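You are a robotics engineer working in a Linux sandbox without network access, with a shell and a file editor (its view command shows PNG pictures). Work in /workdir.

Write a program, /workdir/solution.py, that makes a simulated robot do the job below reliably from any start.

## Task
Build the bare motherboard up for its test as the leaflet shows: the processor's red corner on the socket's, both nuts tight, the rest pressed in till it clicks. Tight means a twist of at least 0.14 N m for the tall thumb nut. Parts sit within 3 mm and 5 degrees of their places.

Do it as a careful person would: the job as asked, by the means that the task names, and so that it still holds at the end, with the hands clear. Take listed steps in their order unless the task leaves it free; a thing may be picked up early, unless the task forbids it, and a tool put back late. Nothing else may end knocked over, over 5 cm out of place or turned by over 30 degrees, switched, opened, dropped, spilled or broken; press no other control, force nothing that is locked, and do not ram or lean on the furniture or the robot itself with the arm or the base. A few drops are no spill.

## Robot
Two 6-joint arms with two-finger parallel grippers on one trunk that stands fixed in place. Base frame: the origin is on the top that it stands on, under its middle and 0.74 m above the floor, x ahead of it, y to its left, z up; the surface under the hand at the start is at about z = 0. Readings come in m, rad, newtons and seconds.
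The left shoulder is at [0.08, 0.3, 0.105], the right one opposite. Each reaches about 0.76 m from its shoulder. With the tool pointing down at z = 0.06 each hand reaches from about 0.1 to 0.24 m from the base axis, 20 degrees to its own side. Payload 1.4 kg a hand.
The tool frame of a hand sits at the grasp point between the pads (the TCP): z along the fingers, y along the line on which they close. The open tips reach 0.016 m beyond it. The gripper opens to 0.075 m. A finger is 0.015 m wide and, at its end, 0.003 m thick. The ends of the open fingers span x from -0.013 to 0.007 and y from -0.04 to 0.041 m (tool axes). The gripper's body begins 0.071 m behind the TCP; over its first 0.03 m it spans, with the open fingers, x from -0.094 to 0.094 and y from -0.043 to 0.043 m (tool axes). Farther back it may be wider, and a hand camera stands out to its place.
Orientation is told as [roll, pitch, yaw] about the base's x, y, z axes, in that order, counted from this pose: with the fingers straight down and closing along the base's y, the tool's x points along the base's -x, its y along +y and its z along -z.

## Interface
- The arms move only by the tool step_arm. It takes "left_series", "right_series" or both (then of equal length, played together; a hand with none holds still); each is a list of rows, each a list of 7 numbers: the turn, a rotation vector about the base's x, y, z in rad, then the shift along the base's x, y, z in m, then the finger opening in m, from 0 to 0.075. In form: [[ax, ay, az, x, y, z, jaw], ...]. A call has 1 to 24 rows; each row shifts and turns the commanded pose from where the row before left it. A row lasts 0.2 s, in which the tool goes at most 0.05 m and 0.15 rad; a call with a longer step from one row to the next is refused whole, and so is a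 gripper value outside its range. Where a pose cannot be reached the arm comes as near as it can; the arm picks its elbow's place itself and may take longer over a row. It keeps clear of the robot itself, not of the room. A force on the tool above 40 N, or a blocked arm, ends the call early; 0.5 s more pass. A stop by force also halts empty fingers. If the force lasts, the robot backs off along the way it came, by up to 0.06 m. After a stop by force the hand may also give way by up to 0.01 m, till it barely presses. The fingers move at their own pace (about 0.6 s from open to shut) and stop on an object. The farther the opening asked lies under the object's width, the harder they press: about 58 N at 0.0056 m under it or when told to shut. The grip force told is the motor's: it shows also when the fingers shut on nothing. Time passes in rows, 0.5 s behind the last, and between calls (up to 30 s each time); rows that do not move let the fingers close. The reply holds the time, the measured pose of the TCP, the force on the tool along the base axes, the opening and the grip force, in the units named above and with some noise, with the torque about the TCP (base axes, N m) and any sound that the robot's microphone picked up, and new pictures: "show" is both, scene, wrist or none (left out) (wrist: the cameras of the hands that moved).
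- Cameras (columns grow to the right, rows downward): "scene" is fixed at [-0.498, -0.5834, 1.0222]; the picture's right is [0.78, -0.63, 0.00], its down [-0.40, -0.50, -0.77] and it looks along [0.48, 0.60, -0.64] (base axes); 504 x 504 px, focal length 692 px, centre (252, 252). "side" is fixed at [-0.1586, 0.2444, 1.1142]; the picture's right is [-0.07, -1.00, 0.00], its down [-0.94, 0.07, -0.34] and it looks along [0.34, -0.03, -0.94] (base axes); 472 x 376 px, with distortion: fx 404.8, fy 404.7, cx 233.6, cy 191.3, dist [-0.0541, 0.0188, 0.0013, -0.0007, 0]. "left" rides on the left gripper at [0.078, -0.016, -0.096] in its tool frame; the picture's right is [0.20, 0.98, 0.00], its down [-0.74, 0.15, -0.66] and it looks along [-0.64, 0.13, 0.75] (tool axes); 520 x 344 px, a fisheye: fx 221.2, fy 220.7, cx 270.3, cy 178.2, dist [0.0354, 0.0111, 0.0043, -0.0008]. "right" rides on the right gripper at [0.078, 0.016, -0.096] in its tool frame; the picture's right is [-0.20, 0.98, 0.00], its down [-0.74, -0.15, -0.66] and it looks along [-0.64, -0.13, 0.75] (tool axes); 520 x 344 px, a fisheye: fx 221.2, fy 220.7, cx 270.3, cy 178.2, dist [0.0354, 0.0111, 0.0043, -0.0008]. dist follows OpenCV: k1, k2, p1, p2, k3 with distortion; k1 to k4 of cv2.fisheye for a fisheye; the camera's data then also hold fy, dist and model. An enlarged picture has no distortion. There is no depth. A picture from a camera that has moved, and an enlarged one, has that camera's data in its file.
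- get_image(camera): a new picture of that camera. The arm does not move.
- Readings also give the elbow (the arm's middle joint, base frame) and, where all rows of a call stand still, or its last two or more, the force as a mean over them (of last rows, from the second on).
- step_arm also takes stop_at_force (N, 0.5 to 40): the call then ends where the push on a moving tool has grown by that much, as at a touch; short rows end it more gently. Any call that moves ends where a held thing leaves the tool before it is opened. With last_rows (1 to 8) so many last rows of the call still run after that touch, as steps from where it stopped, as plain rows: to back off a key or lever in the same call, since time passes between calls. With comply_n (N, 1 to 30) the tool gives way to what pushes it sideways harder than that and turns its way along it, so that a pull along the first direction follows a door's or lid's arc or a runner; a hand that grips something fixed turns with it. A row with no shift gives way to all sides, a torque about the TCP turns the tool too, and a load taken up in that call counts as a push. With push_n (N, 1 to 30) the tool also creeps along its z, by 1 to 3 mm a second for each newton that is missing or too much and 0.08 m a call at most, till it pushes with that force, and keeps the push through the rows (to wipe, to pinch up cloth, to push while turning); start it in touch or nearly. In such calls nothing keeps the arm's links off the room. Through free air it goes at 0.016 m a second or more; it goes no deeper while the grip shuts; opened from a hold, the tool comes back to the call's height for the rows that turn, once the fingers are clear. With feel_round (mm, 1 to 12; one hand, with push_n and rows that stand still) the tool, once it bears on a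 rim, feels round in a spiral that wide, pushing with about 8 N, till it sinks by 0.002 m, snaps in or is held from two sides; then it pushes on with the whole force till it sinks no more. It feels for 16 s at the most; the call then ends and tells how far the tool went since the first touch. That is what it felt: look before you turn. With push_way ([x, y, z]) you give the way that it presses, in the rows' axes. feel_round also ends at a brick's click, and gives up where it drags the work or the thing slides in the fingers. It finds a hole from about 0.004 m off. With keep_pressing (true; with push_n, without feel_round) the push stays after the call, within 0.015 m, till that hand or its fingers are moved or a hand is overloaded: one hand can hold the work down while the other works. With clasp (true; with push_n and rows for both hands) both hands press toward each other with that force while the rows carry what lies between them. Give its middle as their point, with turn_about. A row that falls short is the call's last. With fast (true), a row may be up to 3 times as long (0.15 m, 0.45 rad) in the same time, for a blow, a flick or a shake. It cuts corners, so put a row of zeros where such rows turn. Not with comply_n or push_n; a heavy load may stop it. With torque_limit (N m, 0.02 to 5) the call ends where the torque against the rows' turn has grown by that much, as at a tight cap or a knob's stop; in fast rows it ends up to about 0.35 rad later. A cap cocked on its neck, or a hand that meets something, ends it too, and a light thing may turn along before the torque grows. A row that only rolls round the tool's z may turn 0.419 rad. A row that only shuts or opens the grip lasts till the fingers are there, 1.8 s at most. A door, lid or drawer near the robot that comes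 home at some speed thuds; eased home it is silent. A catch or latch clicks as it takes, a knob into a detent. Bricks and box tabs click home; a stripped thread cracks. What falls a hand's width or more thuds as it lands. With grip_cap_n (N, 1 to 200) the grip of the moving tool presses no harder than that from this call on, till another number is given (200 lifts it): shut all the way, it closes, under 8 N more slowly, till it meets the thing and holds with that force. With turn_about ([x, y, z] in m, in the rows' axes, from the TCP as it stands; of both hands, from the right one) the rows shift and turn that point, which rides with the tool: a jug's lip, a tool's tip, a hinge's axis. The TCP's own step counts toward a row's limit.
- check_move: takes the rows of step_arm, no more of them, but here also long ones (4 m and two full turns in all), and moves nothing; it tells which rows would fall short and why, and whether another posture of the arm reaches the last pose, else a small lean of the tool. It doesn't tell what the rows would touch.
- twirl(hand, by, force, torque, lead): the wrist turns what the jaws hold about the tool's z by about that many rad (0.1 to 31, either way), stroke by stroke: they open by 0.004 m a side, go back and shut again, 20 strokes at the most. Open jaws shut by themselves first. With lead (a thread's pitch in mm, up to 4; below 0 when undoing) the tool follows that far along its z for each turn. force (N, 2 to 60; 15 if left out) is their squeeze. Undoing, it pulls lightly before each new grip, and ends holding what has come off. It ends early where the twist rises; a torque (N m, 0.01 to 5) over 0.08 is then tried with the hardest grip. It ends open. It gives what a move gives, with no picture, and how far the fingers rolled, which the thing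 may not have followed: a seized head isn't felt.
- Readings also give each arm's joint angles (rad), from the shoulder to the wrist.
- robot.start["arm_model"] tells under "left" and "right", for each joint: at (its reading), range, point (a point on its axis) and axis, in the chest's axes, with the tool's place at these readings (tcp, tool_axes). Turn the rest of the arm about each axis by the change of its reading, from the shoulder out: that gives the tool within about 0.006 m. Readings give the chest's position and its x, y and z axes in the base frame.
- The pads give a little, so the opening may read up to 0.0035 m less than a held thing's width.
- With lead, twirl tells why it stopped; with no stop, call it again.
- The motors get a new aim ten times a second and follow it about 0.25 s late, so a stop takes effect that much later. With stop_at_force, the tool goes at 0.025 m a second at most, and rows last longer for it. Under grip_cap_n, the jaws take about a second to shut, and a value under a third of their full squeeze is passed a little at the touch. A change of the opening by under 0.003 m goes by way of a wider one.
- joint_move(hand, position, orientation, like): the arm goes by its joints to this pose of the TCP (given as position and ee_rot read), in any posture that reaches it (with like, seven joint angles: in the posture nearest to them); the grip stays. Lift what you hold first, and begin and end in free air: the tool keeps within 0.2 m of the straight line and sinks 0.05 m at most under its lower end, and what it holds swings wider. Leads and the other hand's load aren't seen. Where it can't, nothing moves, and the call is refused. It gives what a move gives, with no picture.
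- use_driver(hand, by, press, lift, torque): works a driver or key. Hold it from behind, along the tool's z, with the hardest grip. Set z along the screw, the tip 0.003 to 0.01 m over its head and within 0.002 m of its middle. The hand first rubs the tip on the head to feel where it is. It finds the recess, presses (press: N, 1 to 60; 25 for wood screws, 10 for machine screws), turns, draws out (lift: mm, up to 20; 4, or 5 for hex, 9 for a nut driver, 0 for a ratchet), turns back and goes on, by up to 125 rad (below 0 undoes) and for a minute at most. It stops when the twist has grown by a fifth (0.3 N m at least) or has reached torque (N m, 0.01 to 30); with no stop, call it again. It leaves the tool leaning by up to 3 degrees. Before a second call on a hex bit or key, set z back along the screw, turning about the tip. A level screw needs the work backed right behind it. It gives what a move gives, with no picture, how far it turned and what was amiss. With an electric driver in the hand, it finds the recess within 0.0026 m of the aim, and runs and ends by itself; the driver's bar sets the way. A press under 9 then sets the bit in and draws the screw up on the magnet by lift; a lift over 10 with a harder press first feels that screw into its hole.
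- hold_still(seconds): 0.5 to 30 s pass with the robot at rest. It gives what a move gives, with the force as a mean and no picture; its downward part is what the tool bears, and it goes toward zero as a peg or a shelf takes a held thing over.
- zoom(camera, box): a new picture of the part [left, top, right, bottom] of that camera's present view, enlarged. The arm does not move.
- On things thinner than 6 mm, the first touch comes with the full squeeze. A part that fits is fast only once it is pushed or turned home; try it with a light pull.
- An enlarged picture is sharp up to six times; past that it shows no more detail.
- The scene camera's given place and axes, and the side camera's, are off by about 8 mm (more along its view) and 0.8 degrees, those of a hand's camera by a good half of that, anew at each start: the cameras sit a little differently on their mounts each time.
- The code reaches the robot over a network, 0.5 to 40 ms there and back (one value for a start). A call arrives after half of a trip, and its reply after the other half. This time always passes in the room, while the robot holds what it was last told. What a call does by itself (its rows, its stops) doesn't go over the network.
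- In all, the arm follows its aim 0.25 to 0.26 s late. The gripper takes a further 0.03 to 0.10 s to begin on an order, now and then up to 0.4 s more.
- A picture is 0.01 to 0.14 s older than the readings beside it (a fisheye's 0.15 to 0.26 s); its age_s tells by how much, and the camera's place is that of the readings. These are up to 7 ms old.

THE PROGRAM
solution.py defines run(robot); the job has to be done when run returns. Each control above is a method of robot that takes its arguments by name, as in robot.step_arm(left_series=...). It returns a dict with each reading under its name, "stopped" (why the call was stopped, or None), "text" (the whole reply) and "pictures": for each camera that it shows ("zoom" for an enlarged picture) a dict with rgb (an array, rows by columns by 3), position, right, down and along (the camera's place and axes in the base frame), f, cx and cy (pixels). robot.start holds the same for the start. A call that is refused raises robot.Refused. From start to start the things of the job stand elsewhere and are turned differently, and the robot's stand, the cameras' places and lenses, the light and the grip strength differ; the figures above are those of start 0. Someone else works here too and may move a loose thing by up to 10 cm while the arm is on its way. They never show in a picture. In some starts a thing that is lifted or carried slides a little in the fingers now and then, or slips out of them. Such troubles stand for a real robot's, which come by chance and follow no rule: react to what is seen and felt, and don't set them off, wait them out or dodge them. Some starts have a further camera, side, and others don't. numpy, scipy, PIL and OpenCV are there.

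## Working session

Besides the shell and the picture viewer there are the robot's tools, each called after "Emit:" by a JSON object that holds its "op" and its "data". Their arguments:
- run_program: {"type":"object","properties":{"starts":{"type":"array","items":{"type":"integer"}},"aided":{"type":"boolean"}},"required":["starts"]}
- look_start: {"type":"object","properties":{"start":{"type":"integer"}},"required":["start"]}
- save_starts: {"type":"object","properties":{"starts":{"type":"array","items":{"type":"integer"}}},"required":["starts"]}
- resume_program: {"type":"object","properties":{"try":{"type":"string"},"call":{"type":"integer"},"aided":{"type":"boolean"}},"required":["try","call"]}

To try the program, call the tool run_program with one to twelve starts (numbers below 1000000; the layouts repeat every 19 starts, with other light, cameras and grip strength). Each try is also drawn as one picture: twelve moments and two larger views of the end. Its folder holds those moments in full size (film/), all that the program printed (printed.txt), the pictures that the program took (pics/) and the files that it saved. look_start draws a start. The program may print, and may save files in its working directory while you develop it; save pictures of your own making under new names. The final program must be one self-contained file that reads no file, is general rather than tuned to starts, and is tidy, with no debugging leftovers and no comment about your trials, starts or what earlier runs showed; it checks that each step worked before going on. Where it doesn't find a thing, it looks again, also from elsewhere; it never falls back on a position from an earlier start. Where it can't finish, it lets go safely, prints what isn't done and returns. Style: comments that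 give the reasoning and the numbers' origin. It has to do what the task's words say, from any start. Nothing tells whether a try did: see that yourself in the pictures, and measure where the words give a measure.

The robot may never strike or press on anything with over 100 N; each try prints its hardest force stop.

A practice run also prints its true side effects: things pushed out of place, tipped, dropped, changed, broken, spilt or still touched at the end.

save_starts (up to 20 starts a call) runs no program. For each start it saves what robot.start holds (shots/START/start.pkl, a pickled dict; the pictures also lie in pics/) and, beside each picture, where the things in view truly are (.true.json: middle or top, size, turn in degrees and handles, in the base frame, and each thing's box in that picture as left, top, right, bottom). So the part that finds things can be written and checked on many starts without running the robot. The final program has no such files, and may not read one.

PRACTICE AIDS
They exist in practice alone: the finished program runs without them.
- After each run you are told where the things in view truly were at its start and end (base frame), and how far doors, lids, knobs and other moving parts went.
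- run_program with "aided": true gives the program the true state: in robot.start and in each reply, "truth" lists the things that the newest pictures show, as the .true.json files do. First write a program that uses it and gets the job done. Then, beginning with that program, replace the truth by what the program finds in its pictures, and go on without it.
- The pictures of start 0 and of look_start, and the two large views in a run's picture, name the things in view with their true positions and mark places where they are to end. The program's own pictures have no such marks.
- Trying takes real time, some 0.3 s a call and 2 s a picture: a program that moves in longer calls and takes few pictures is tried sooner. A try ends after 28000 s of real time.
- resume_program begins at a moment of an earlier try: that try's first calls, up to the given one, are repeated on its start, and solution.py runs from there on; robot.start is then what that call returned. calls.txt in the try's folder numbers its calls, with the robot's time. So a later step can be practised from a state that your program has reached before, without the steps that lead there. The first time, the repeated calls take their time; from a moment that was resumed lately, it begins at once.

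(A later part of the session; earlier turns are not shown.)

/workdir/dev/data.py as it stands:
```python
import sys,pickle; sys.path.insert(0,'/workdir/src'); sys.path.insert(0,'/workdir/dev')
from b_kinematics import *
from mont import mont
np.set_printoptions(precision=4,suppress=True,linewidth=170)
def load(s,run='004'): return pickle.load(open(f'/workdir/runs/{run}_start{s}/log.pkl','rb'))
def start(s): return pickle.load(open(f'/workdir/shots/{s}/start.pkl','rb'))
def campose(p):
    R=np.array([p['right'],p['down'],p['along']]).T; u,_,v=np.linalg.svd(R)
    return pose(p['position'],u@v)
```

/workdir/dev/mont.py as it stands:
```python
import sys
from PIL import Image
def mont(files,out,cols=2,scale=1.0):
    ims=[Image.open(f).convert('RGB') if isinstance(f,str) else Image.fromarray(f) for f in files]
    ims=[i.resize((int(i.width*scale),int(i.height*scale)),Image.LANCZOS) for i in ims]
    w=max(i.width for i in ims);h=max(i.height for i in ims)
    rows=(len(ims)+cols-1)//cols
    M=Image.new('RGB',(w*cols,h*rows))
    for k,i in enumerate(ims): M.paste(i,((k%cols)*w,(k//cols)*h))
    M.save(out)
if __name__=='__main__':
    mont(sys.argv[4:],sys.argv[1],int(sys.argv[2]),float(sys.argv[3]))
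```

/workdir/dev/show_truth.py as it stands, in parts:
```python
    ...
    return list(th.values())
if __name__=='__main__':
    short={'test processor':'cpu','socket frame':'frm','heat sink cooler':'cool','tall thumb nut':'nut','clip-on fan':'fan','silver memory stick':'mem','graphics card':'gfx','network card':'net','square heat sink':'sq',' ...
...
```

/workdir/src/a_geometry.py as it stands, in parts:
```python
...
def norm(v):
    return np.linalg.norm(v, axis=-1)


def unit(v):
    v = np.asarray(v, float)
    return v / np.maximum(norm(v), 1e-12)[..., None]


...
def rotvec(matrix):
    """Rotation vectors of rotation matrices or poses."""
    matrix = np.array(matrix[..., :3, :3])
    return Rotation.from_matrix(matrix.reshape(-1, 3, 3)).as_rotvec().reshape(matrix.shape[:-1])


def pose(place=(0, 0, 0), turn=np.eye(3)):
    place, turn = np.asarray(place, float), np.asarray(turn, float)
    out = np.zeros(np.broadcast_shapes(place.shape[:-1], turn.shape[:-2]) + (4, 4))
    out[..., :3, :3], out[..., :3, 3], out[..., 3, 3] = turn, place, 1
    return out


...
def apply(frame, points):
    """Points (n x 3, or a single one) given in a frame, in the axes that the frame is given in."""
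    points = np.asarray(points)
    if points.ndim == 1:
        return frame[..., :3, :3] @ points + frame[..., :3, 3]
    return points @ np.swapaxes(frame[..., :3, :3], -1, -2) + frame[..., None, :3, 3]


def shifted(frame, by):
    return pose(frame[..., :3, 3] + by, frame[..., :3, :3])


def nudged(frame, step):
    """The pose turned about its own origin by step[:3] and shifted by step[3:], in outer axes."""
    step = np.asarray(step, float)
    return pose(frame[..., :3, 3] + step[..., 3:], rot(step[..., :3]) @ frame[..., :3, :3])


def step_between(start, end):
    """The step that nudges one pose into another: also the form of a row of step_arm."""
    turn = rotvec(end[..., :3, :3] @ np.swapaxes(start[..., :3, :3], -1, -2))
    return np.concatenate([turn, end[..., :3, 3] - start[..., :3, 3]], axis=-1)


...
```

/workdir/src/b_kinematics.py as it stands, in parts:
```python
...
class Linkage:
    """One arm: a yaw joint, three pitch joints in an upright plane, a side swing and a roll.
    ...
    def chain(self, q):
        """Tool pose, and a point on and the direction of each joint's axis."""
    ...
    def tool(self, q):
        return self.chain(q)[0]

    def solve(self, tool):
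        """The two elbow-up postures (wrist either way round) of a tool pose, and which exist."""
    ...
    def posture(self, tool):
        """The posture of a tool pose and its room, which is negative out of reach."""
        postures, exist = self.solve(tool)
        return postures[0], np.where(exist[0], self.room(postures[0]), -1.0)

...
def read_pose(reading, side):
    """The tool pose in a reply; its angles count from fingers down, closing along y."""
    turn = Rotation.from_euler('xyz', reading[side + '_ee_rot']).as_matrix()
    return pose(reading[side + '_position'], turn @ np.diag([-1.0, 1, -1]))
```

View /tmp/a.png

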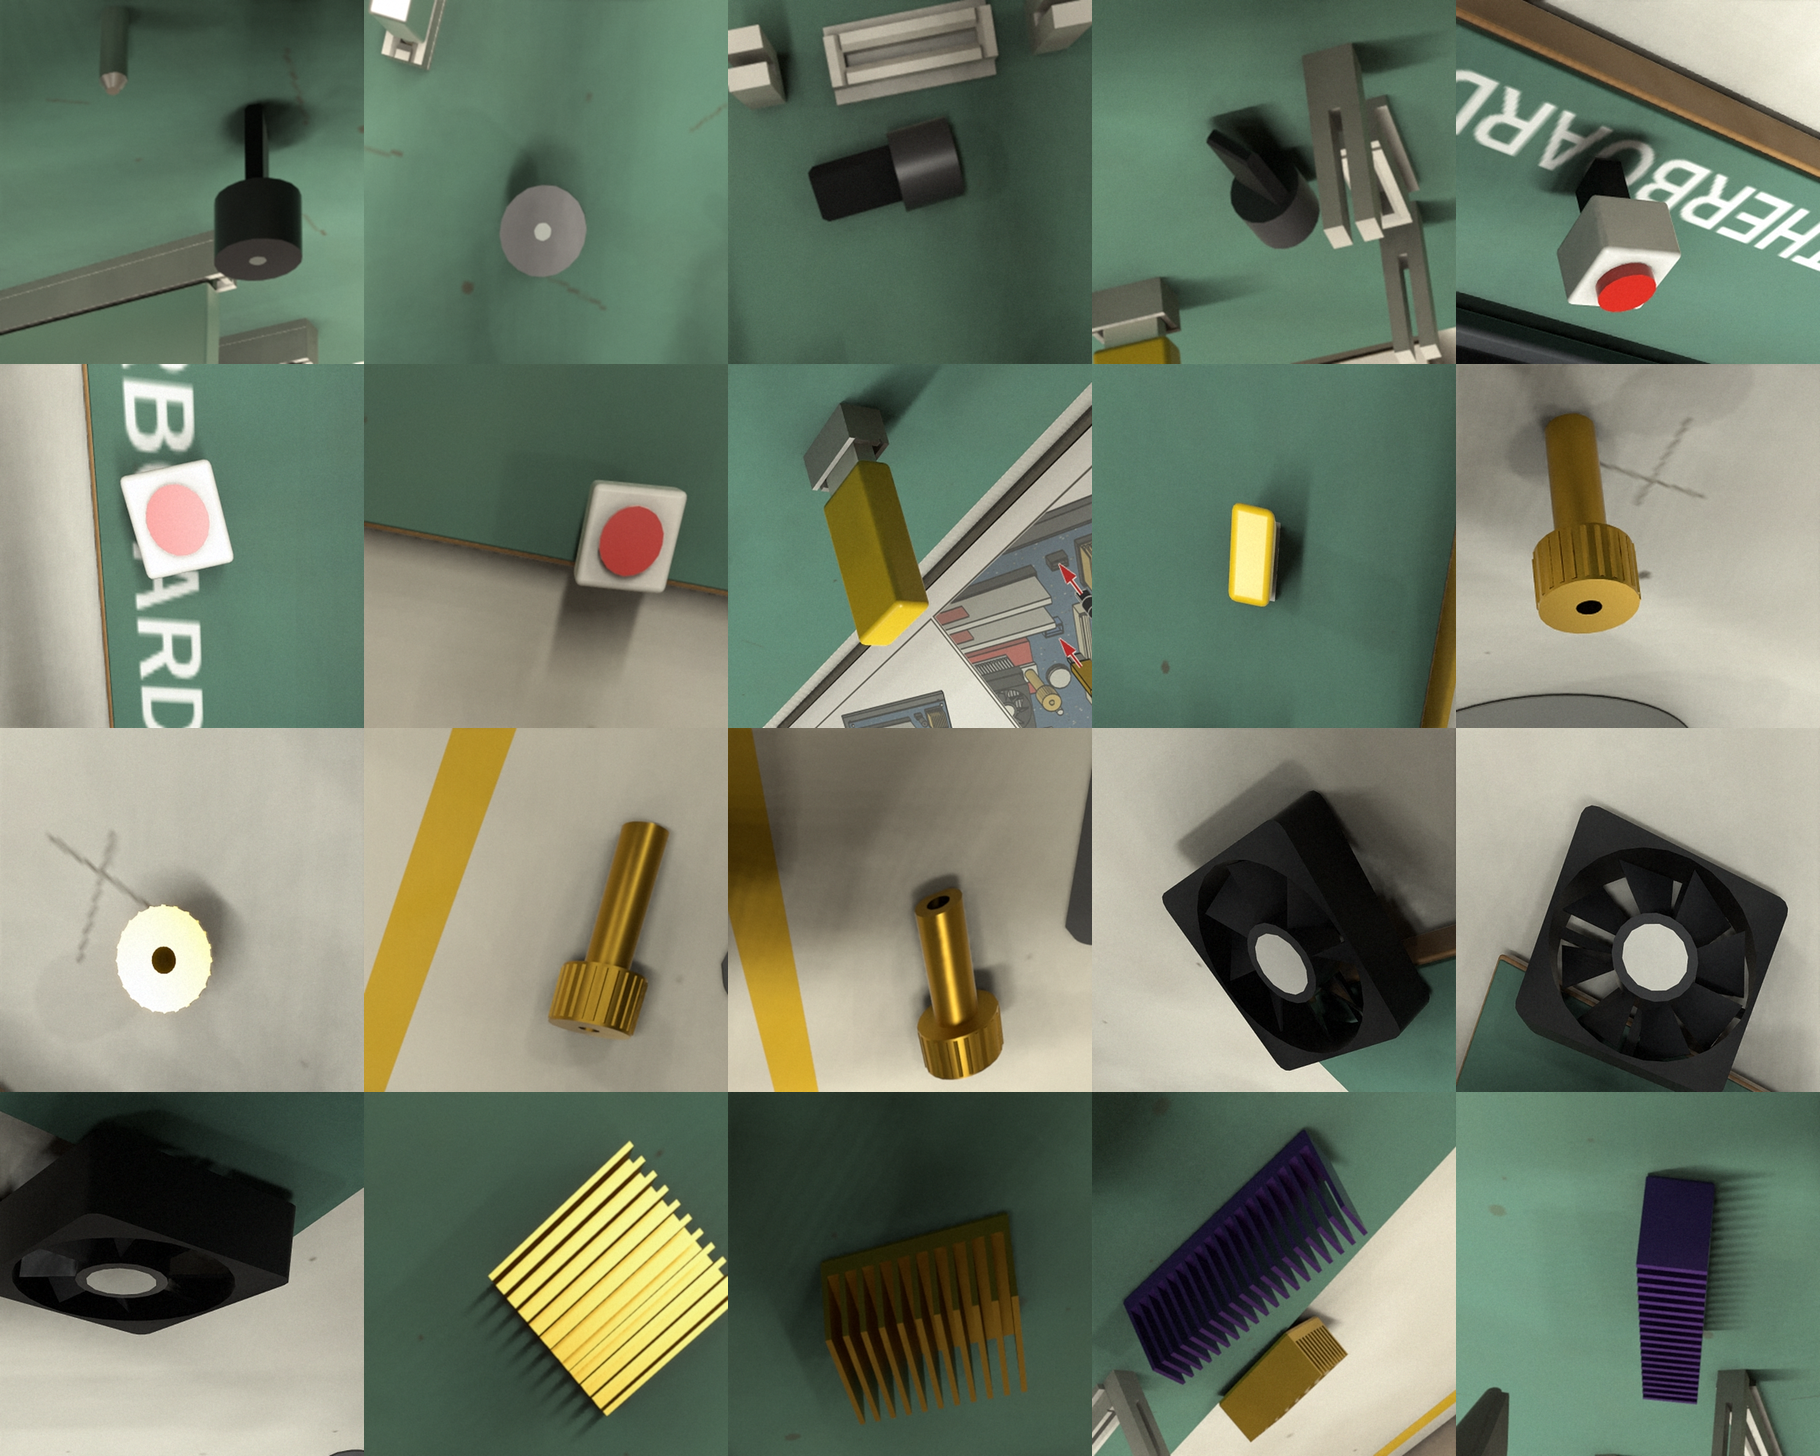

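View /tmp/b.png

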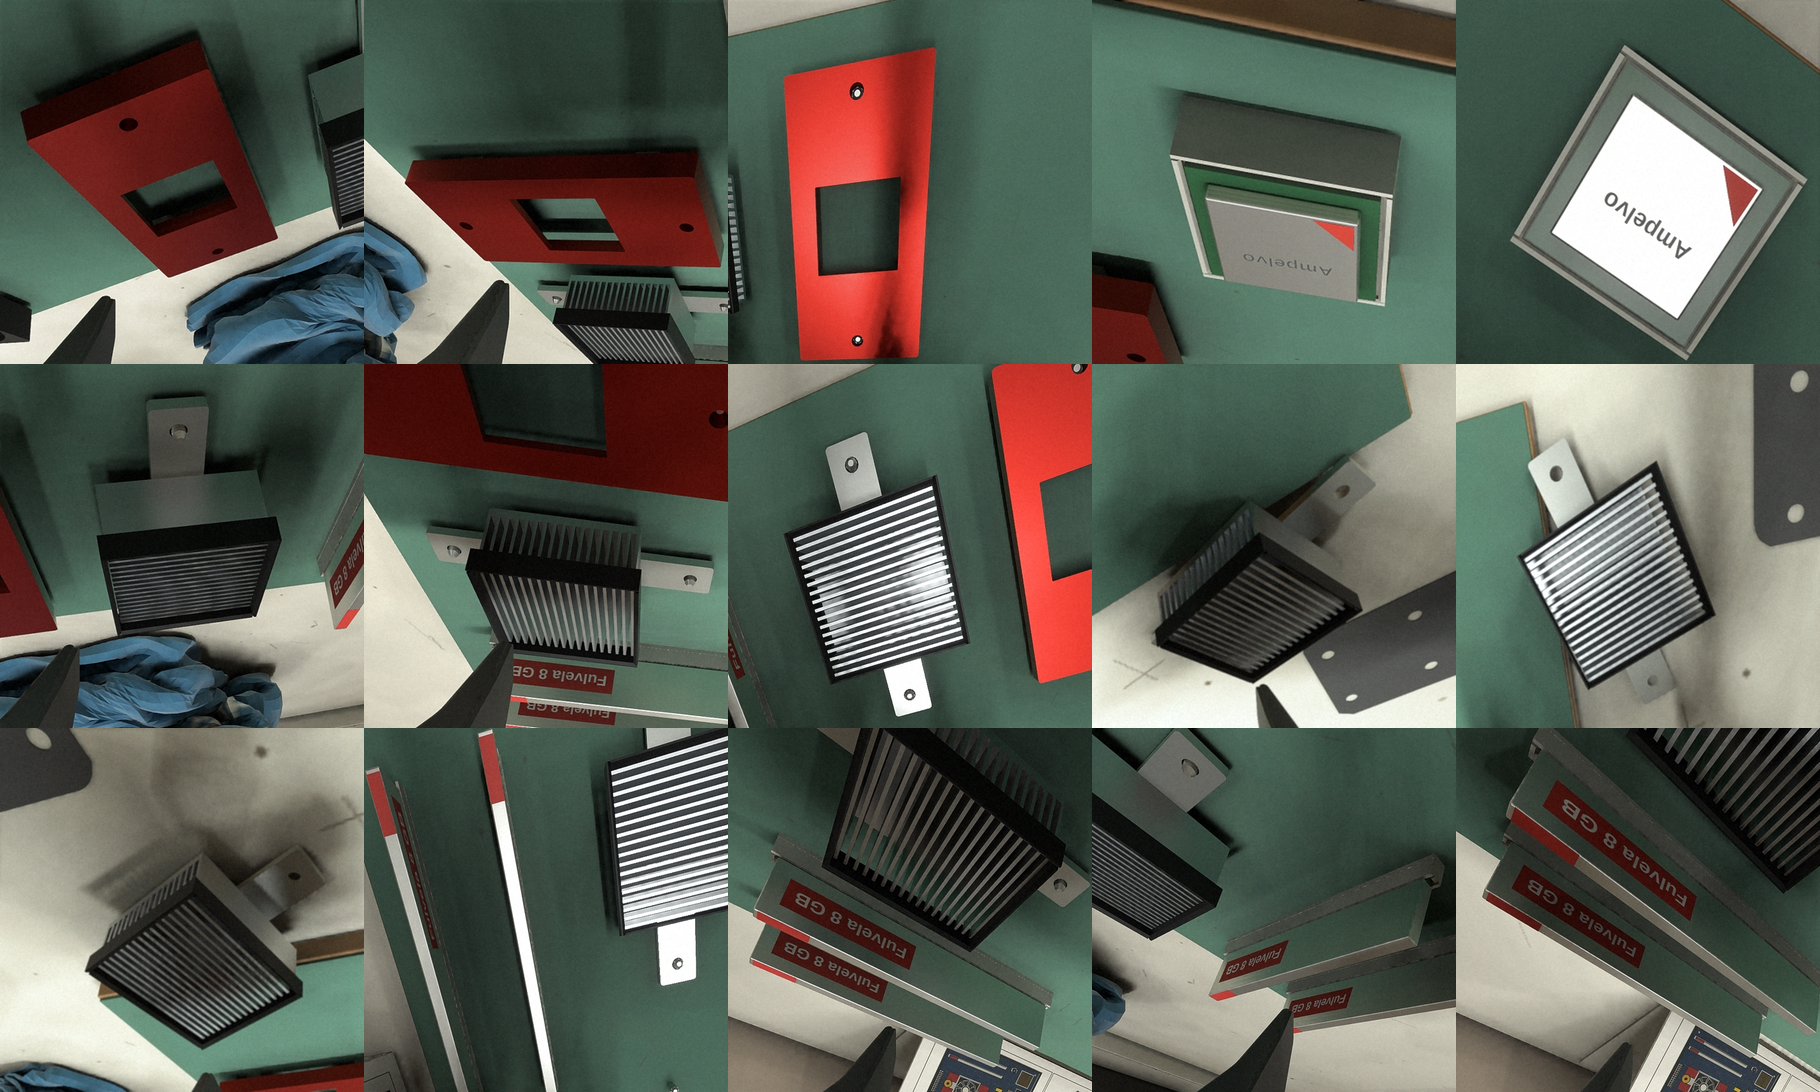

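View /workdir/runs/004_start2/film.png

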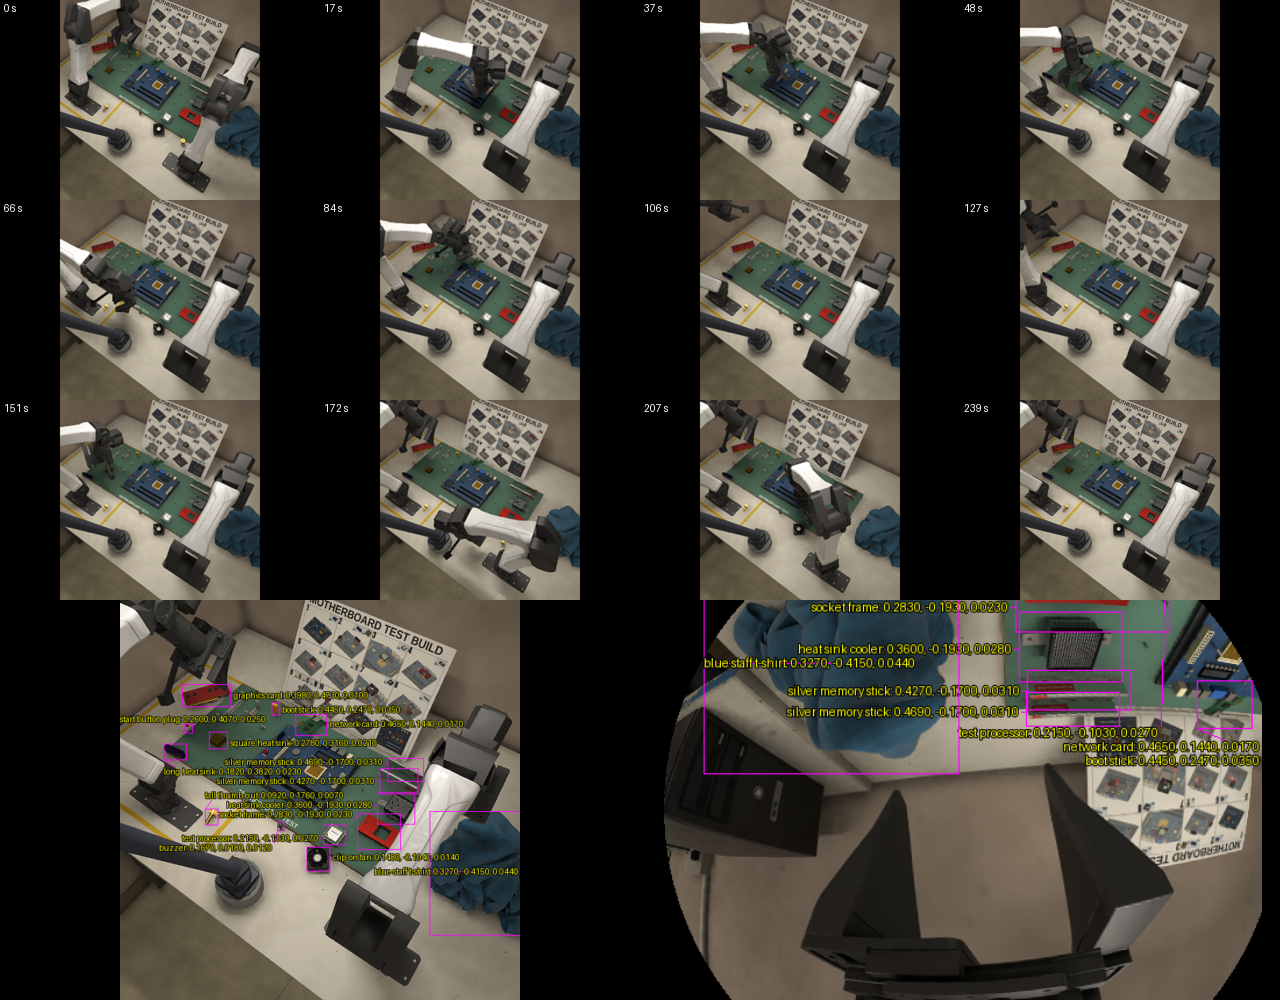

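```bash
cd /workdir
cat > dev/sfm.py <<'E'
from data import *
from scipy.optimize import least_squares
from scipy.sparse import lil_matrix
BY={0:.275,1:.075,2:.075,3:.075,12:.125,16:-.025}
def proj(p,C,P):
    c=apply(inv(C),P); return np.stack([p['cx']-.5+p['f']*c[...,0]/c[...,2],p['cy']-.5+p['f']*c[...,1]/c[...,2]],-1)
def rectify(p,C,x0,x1,y0,y1,z,res):
    xs=np.arange(x1,x0,-res); ys=np.arange(y1,y0,-res)
    P=np.stack(np.broadcast_arrays(xs[:,None],ys[None],z),-1)
    uv=proj(p,C,P.reshape(-1,3)).reshape(len(xs),len(ys),2).astype(np.float32)
    return cv2.remap(p['rgb'],uv,None,cv2.INTER_CUBIC),P,uv
if __name__=='__main__':
    views=[]
    for s in (0,1,2,16,3,12):
        for i,e in enumerate(load(s)):
            if e['tag'].startswith('board'):
                views.append(dict(s=s,i=i,p=e['zoom'],C=shifted(campose(e['zoom']),[-.33,-BY[s],-.022])))
    sift=cv2.SIFT_create(contrastThreshold=.015); res=.0004
    def feats(v):
        im,P,uv=rectify(v['p'],v['C'],-.14,.14,-.16,.16,0,res)
        g=cv2.cvtColor(im,cv2.COLOR_RGB2GRAY).astype(np.float32)+8; g=np.clip(g/cv2.GaussianBlur(g,(0,0),15)*90,0,255).astype(np.uint8)
        k=sift.detect(g,(cv2.erode((im.sum(2)>0).astype(np.uint8),np.ones((9,9)))))
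        for a in k: a.angle=0; a.size=max(a.size,5)
        k=list({a.pt:a for a in k}.values())
        k,d=sift.compute(g,k); pt=np.array([a.pt for a in k])
        v['xy']=np.c_[.14-pt[:,1]*res,.16-pt[:,0]*res,np.zeros(len(pt))]; v['uv']=proj(v['p'],v['C'],v['xy']); v['d']=d
    for v in views: feats(v)
    bf=cv2.BFMatcher()
    def match(a,b):
        m=[x for x,y in bf.knnMatch(a['d'],b['d'],k=2) if x.distance<.85*y.distance]
        m=np.array([(x.queryIdx,x.trainIdx) for x in m]).reshape(-1,2).astype(int); m=m[norm(a['xy'][m[:,0]]-b['xy'][m[:,1]])<.05]
        if len(m)<10: return m[:0]
        H,inl=cv2.findHomography(a['xy'][m[:,0],:2]*1e3,b['xy'][m[:,1],:2]*1e3,cv2.RANSAC,.35,maxIters=5000)
        return m[inl.ravel()>0] if inl is not None and inl.sum()>=12 else m[:0]
    cand=sorted([v for v in views[:80]],key=lambda v:-unit(v['C'][:3,3])[2])[:5]
    best=max(cand,key=lambda r:sum(len(match(r,v)) for v in views[::8]))
    obs=[]; ok=[]
    for j,v in enumerate(views):
        m=match(best,v)
        if len(m):
            p=v['p']; K=np.array([[p['f'],0,p['cx']-.5],[0,p['f'],p['cy']-.5],[0,0,1]]); Ci=inv(v['C'])
            _,r,t=cv2.solvePnP(best['xy'][m[:,0]],v['uv'][m[:,1]],K,None,rotvec(Ci).reshape(3,1).copy(),Ci[:3,3].reshape(3,1).copy(),True)
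            v['C1']=inv(pose(t.ravel(),rot(r.ravel()))); obs+=[(len(ok),a,*v['uv'][b]) for a,b in m]; ok.append(v)
    obs=np.array(obs); ids,cnt=np.unique(obs[:,1],return_counts=True); ids=ids[cnt>=6]; obs=obs[np.isin(obs[:,1],ids)]
    ci=obs[:,0].astype(int); pi=np.searchsorted(ids,obs[:,1]); P=best['xy'][ids.astype(int)].copy()
    print(len(ok),len(views),len(P),len(obs),np.bincount(ci))
    C=np.array([v['C1'] for v in ok]); f=np.array([v['p']['f'] for v in ok]); cc=np.array([[v['p']['cx']-.5,v['p']['cy']-.5] for v in ok])
    def res_(C,P):
        c=np.einsum('nji,nj->ni',C[ci,:3,:3],P[pi]-C[ci,:3,3]); return cc[ci]+f[ci,None]*c[:,:2]/c[:,2:]-obs[:,2:]
    import scipy.sparse as sp
    for it in range(25):
        r=res_(C,P); w=1/np.sqrt(1+(norm(r)/.5)**2); rows=[];cols=[];vals=[]
        for k in range(8):
            e=np.eye(8)[k]*1e-6; J=(res_(nudged(C,e[:6]),P+np.r_[e[6:],0])-r)/1e-6*w[:,None]
            rows+= [np.arange(2*len(r))]; cols+=[np.repeat(ci*6+k if k<6 else len(C)*6+pi*2+k-6,2)]; vals+=[J.ravel()]
        J=sp.csr_matrix((np.concatenate(vals),(np.concatenate(rows),np.concatenate(cols))))
        dx=-np.linalg.solve((J.T@J).toarray()+np.eye(J.shape[1])*10,J.T@(r*w[:,None]).ravel())
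        C=nudged(C,dx[:len(C)*6].reshape(-1,6)); P[:,:2]+=dx[len(C)*6:].reshape(-1,2)
    print('median px',np.median(norm(r)))
    pickle.dump({(v['s'],v['i']):(c,n) for v,c,n in zip(ok,C,np.bincount(ci))},open('/workdir/dev/sfm.pkl','wb')); print(best['s'],best['i'])
E
cd dev && time python3 sfm.py
```

```text
102 122 218 4342 [ 56  45  67  62  64  31  28  40  39  47  39  74  62  76  62  55  84  29  27  39  46  43  21  49  79  50  93  55  23  39  39  26  33  19  88  89  54  40  63  91  59  59
  44  49  57  59 218  81  75  38  31  36  18  47  20  49  50  42  18  95  20  35  34  40  61  66  60  41  25  71  45  29  53  54  73  30  28  52  40  56   0   1   2   1
  27   1  13  20   0  21  29  12   0   0  24   0   0  12   9   1  12  33]
median px 0.1387460016606345
2 6
real	0m53.773s
user	1m0.836s
sys	0m2.656s
```

```bash
cd /workdir/dev && cat > kinfit.py <<'E'
from data import *
from sfm import BY
from scipy.optimize import least_squares
S=pickle.load(open('sfm.pkl','rb'))
D=[]
for s in (0,1,2,16):
    d=start(s); lg=load(s); ii=[i for i in range(len(lg)) if (s,i) in S and S[s,i][1]>=25]; side=lg[ii[0]]['side']
    L=Linkage(d['arm_model'][side],np.array(d['chest position']))
    Cr=np.array([campose(lg[i]['zoom']) for i in ii]); Tr=np.array([read_pose(lg[i]['reading'],side) for i in ii])
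    E=inv(Tr)@Cr; E0=nudged(E[0],step_between(E[0],E).mean(0)); print(s,side,'eye',E0[:3,3],step_between(E0,E).std(0))
    q=L.posture(Cr@inv(E0))[0]
    qr=(np.array([lg[i]['reading'][side+'_joint angles'] for i in ii])[:,L.JOINTS]-L.zero)*L.signs
    print('   q-qread',(q-qr).mean(0),(q-qr).std(0),'\n   q-qcmd',(q-[lg[i]['q1'] for i in ii]).mean(0),(q-[lg[i]['q1'] for i in ii]).std(0))
    D.append(dict(s=s,L=L,q=q,E=E0,C=np.array([S[s,i][0] for i in ii]),dq=np.array([lg[i]['dq'] for i in ii])))
pickle.dump(D,open('kin.pkl','wb'))
def moments(L,q):
    T,P,A=L.chain(q)
    m=[(1.2,(P[:,1]+P[:,2])/2,1),(1.0,(P[:,2]+P[:,3])/2,2),(.47,(P[:,3]+P[:,4])/2,3),(.4,P[:,4]+T[:,:3,2]*.02,4),(.6,apply(T,np.array([-.035,0,-.09])),5)]
    tau=np.zeros_like(q)
    for mass,c,j in m: tau[:,:j+1]+=dot(np.cross(c[:,None]-P,-9.81*mass*Z),A)[:,:j+1]
    return tau
def run(use):
    def res(x,full=False):
        out=[];pr=[x[:6]/[.1,.1,.1,.05,.05,.05]*.3]
        G=pose(x[3:6],rot(x[:3]))
        for k,d in enumerate(D):
            y=x[7+30*k:37+30*k]*use; tau=moments(d['L'],d['q'])
            q=d['q']+y[:6]+y[12:18]*tau+y[18:24]*np.sign(d['dq'])+y[24:30]*np.tanh(tau/.02)
            C=d['L'].tool(q)@nudged(d['E'],y[6:12])
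            M=d['C'].copy(); M[:,:3,3]*=1+x[6]; M=shifted(G@M,[.33,BY[d['s']],.022])
            r=step_between(C,M); lever=np.array([.33,BY[d['s']],.022])-C[:,:3,3]; r[:,3:]+=np.cross(r[:,:3],lever)
            out.append(r/np.r_[[.002]*3,[.0005]*3]); pr.append(x[7+30*k:37+30*k]/np.r_[[.05]*6,[.008]*3,[.004]*3,[.03]*18])
        if full: return out
        return np.concatenate([o.ravel() for o in out]+pr)
    r=least_squares(res,np.zeros(7+30*len(D)),loss='soft_l1',x_scale=.01); x=r.x
    print('G',x[:7])
    for k,o in enumerate(res(x,True)):
        y=x[7+30*k:37+30*k]; print(D[k]['s'],'rms deg/mm',o.std(0)*np.r_[[.002/DEG]*3,[.5]*3])
        if use[-1]: print('  off',y[:6]/DEG,'eye',y[6:9]/DEG,y[9:12]*1e3,'\n  comp',y[12:18]/DEG,'dir',y[18:24]/DEG,'\n  play',y[24:]/DEG)
    return x
run(np.r_[np.ones(12),np.zeros(18)]); run(np.r_[np.ones(18),np.zeros(12)]); x=run(np.ones(30)); pickle.dump(x,open('kinx.pkl','wb'))
E
time python3 kinfit.py
```

```text
0 left eye [ 0.0782 -0.0163 -0.0964] [0.0007 0.0005 0.0006 0.0002 0.0003 0.0001]
   q-qread [-0.0007  0.001  -0.0009 -0.0003 -0.0006 -0.0009] [0.001  0.001  0.0013 0.0012 0.0006 0.0009] 
   q-qcmd [-0.      0.0001  0.     -0.0008 -0.0001  0.    ] [0.0048 0.01   0.0133 0.0109 0.0079 0.0071]
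1 left eye [ 0.0783 -0.0163 -0.0965] [0.0011 0.0011 0.0006 0.0002 0.0003 0.0002]
   q-qread [-0.0007 -0.     -0.0002 -0.0005 -0.0007 -0.0004] [0.0008 0.001  0.0011 0.001  0.0008 0.0007] 
   q-qcmd [0.0006 0.0001 0.0006 0.     0.0011 0.0003] [0.0045 0.0072 0.0071 0.0088 0.0073 0.0066]
2 left eye [ 0.0781 -0.0163 -0.0964] [0.0008 0.0007 0.0006 0.0002 0.0002 0.0002]
   q-qread [ 0.0004  0.0006 -0.0006 -0.0008  0.0004  0.0005] [0.0011 0.001  0.001  0.0007 0.0007 0.0008] 
   q-qcmd [ 0.0001 -0.      0.0019 -0.0016 -0.0007  0.0005] [0.0075 0.0076 0.0096 0.0087 0.0071 0.0083]
16 right eye [ 0.0782  0.0162 -0.0962] [0.0007 0.0009 0.0006 0.0002 0.0002 0.0002]
   q-qread [ 0.0002 -0.001   0.0013 -0.0009  0.0009  0.0004] [0.0006 0.0008 0.0011 0.001  0.0008 0.0006] 
   q-qcmd [-0.0005 -0.0015  0.0006 -0.      0.0005 -0.0009] [0.0056 0.0107 0.0108 0.01   0.0075 0.0062]
G [-0.0018  0.0083  0.0316 -0.0126 -0.0084  0.0087 -0.0961]
0 rms deg/mm [0.3195 0.1392 0.1189 0.4853 0.5598 0.6078]
1 rms deg/mm [0.2382 0.2418 0.1176 1.2417 1.5903 2.1225]
2 rms deg/mm [0.1644 0.1408 0.1504 0.5399 0.5983 1.1894]
16 rms deg/mm [0.2501 0.2128 0.1703 0.9733 0.7073 1.4013]
G [-0.0006  0.0149  0.0315 -0.0143 -0.0078  0.0046 -0.0984]
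0 rms deg/mm [0.2633 0.0931 0.1216 0.3908 0.7001 0.4617]
1 rms deg/mm [0.395  0.2363 0.097  1.0181 1.3159 0.4844]
2 rms deg/mm [0.1645 0.1018 0.1501 0.5646 0.6133 0.3035]
16 rms deg/mm [0.2344 0.1957 0.1487 0.9124 0.557  1.2203]
G [-0.0009  0.0162  0.0327 -0.0149 -0.0074  0.0049 -0.1012]
0 rms deg/mm [0.2634 0.0878 0.0621 0.3627 0.5352 0.4984]
  off [ 0.208  -0.3525  0.6415 -1.4455  1.6173  3.7994] eye [-0.2853  0.134   0.0132] [-1.6409  2.0467  0.9238] 
  comp [0.     0.1139 0.014  0.4775 1.3041 0.0763] dir [-0.0841 -0.0327 -0.046  -0.0029  0.0033 -0.0393] 
  play [-0.     -0.1263  0.2273  0.0956  0.0631  0.0759]
1 rms deg/mm [0.3824 0.1928 0.0791 0.6229 1.3549 0.5234]
  off [ 0.7004  2.288  -2.0111  2.0678 -0.3876  2.2908] eye [-0.3581 -0.1403  0.0762] [-1.1728 -0.9236  8.5302] 
  comp [-0.     -0.1381  0.0855  0.0517  0.0934  0.035 ] dir [-0.1191 -0.0673 -0.0021 -0.0369 -0.0005 -0.0396] 
  play [-0.      0.6941 -0.6313  0.6447  0.1479  0.0033]
2 rms deg/mm [0.172  0.1036 0.0486 0.3972 0.3299 0.3252]
  off [ 0.4669 -0.8006  2.7262 -2.655   2.3007 -1.163 ] eye [0.1703 0.4679 0.0519] [-8.4103 -3.0343 -0.258 ] 
  comp [ 0.      0.1129 -0.2869  0.5396  1.3076 -0.0686] dir [-0.1351 -0.0087 -0.0241 -0.0034 -0.0134 -0.0349] 
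  play [ 0.     -0.2813  0.7809 -0.0019  0.0234  0.0487]
16 rms deg/mm [0.2365 0.1782 0.1308 0.4511 0.3935 1.2422]
  off [-0.5976  0.396  -0.4835 -0.1842 -0.2176  1.6813] eye [0.0234 0.296  0.0808] [-1.3936 -1.8648 -1.662 ] 
  comp [-0.      0.0251  0.1804  0.1073  0.7014 -0.009 ] dir [-0.123  -0.0056 -0.0282 -0.011   0.001  -0.0192] 
  play [ 0.      0.1417 -0.1725  0.1616  0.0308 -0.0078]
real	0m35.705s
user	0m39.639s
sys	0m0.227s
```

```bash
cd /workdir/dev && cat > rect1.py <<'E'
from sfm import *
S=pickle.load(open('sfm.pkl','rb')); x=pickle.load(open('kinx.pkl','rb'))
G=pose([x[3],x[4],0],rot([0,0,x[2]]))
def grid(im,x1,y1,res,step=10):
    im=im.copy(); H,W=im.shape[:2]; ov=im.copy()
    for k in range(-100,100):
        r=int(round((x1-k*step*1e-3)/res)); c=int(round((y1-k*step*1e-3)/res))
        cv2.line(ov,(0,r),(W,r),(255,255,255),1); cv2.line(ov,(c,0),(c,H),(255,255,255),1)
    im=cv2.addWeighted(im,.8,ov,.2,0)
    for k in range(-100,100):
        r=int(round((x1-k*step*1e-3)/res)); c=int(round((y1-k*step*1e-3)/res))
        cv2.putText(im,str(k*step),(0,r+4),0,.4,(255,255,0),1); cv2.putText(im,str(k*step),(c-10,10),0,.4,(255,255,0),1)
    return im
if __name__=='__main__':
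    ims=[]
    for s in (0,1,2,16):
        lg=load(s)
        for i in range(20):
            if (s,i) not in S or S[s,i][1]<35: continue
            C=S[s,i][0].copy(); C[:3,3]*=1+x[6]; C=G@C
            if unit(C[:3,3])[2]<.9: continue
            im,_,_=rectify(lg[i]['zoom'],C,-.11,.11,-.13,.13,0,.0002); im=im.astype(np.float16); im[im.sum(2)==0]=np.nan; ims.append(im)
    print(len(ims)); ims=ims[:24]
    M=np.concatenate([np.nanmedian(np.array([a[r:r+100] for a in ims],np.float32),0) for r in range(0,1100,100)])
    M=(np.nan_to_num(M/255)**.7*255).astype(np.uint8)
    cv2.imwrite('/tmp/a.png',grid(M,.11,.13,.0002)[...,::-1])
E
python3 rect1.py 2>&1 | tail -3
```

```text
23
```

View /tmp/a.png

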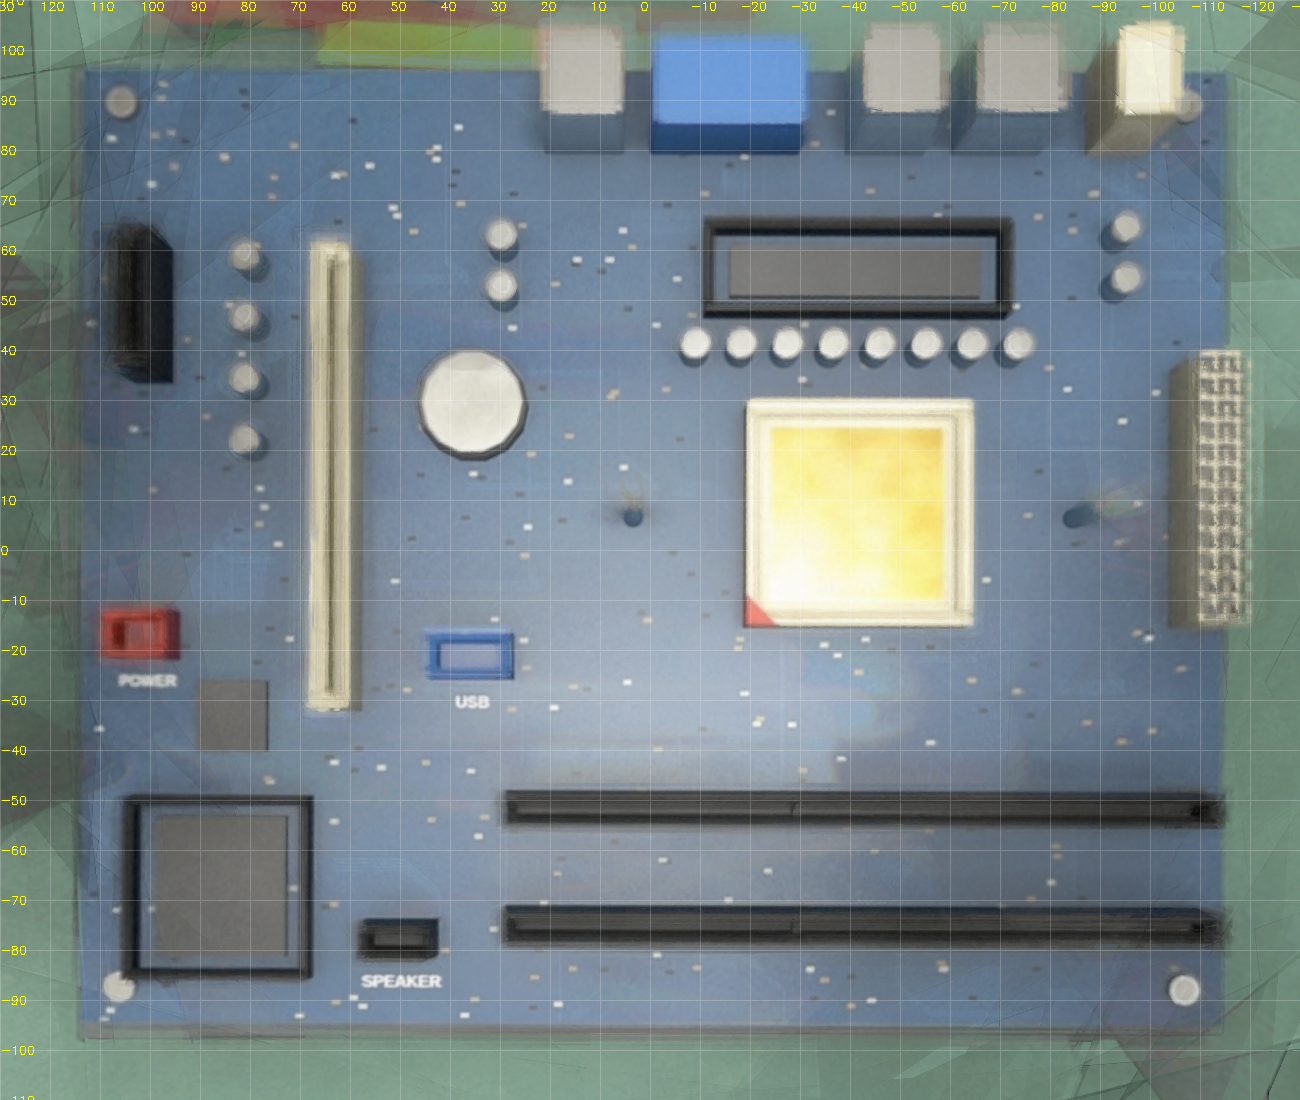

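```bash
cd /workdir/dev && python3 - <<'E'
from data import *
lg=load(3); ims=[(((e['zoom']['rgb']/255)**.6)*255).astype(np.uint8) for e in lg if e['tag']=='boardpart']
mont([ims[i] for i in (0,1,3,6,7,9,10,12,13,15,16,18)],'/tmp/a.png',4,.85)
E
```

```text
(no output)
```

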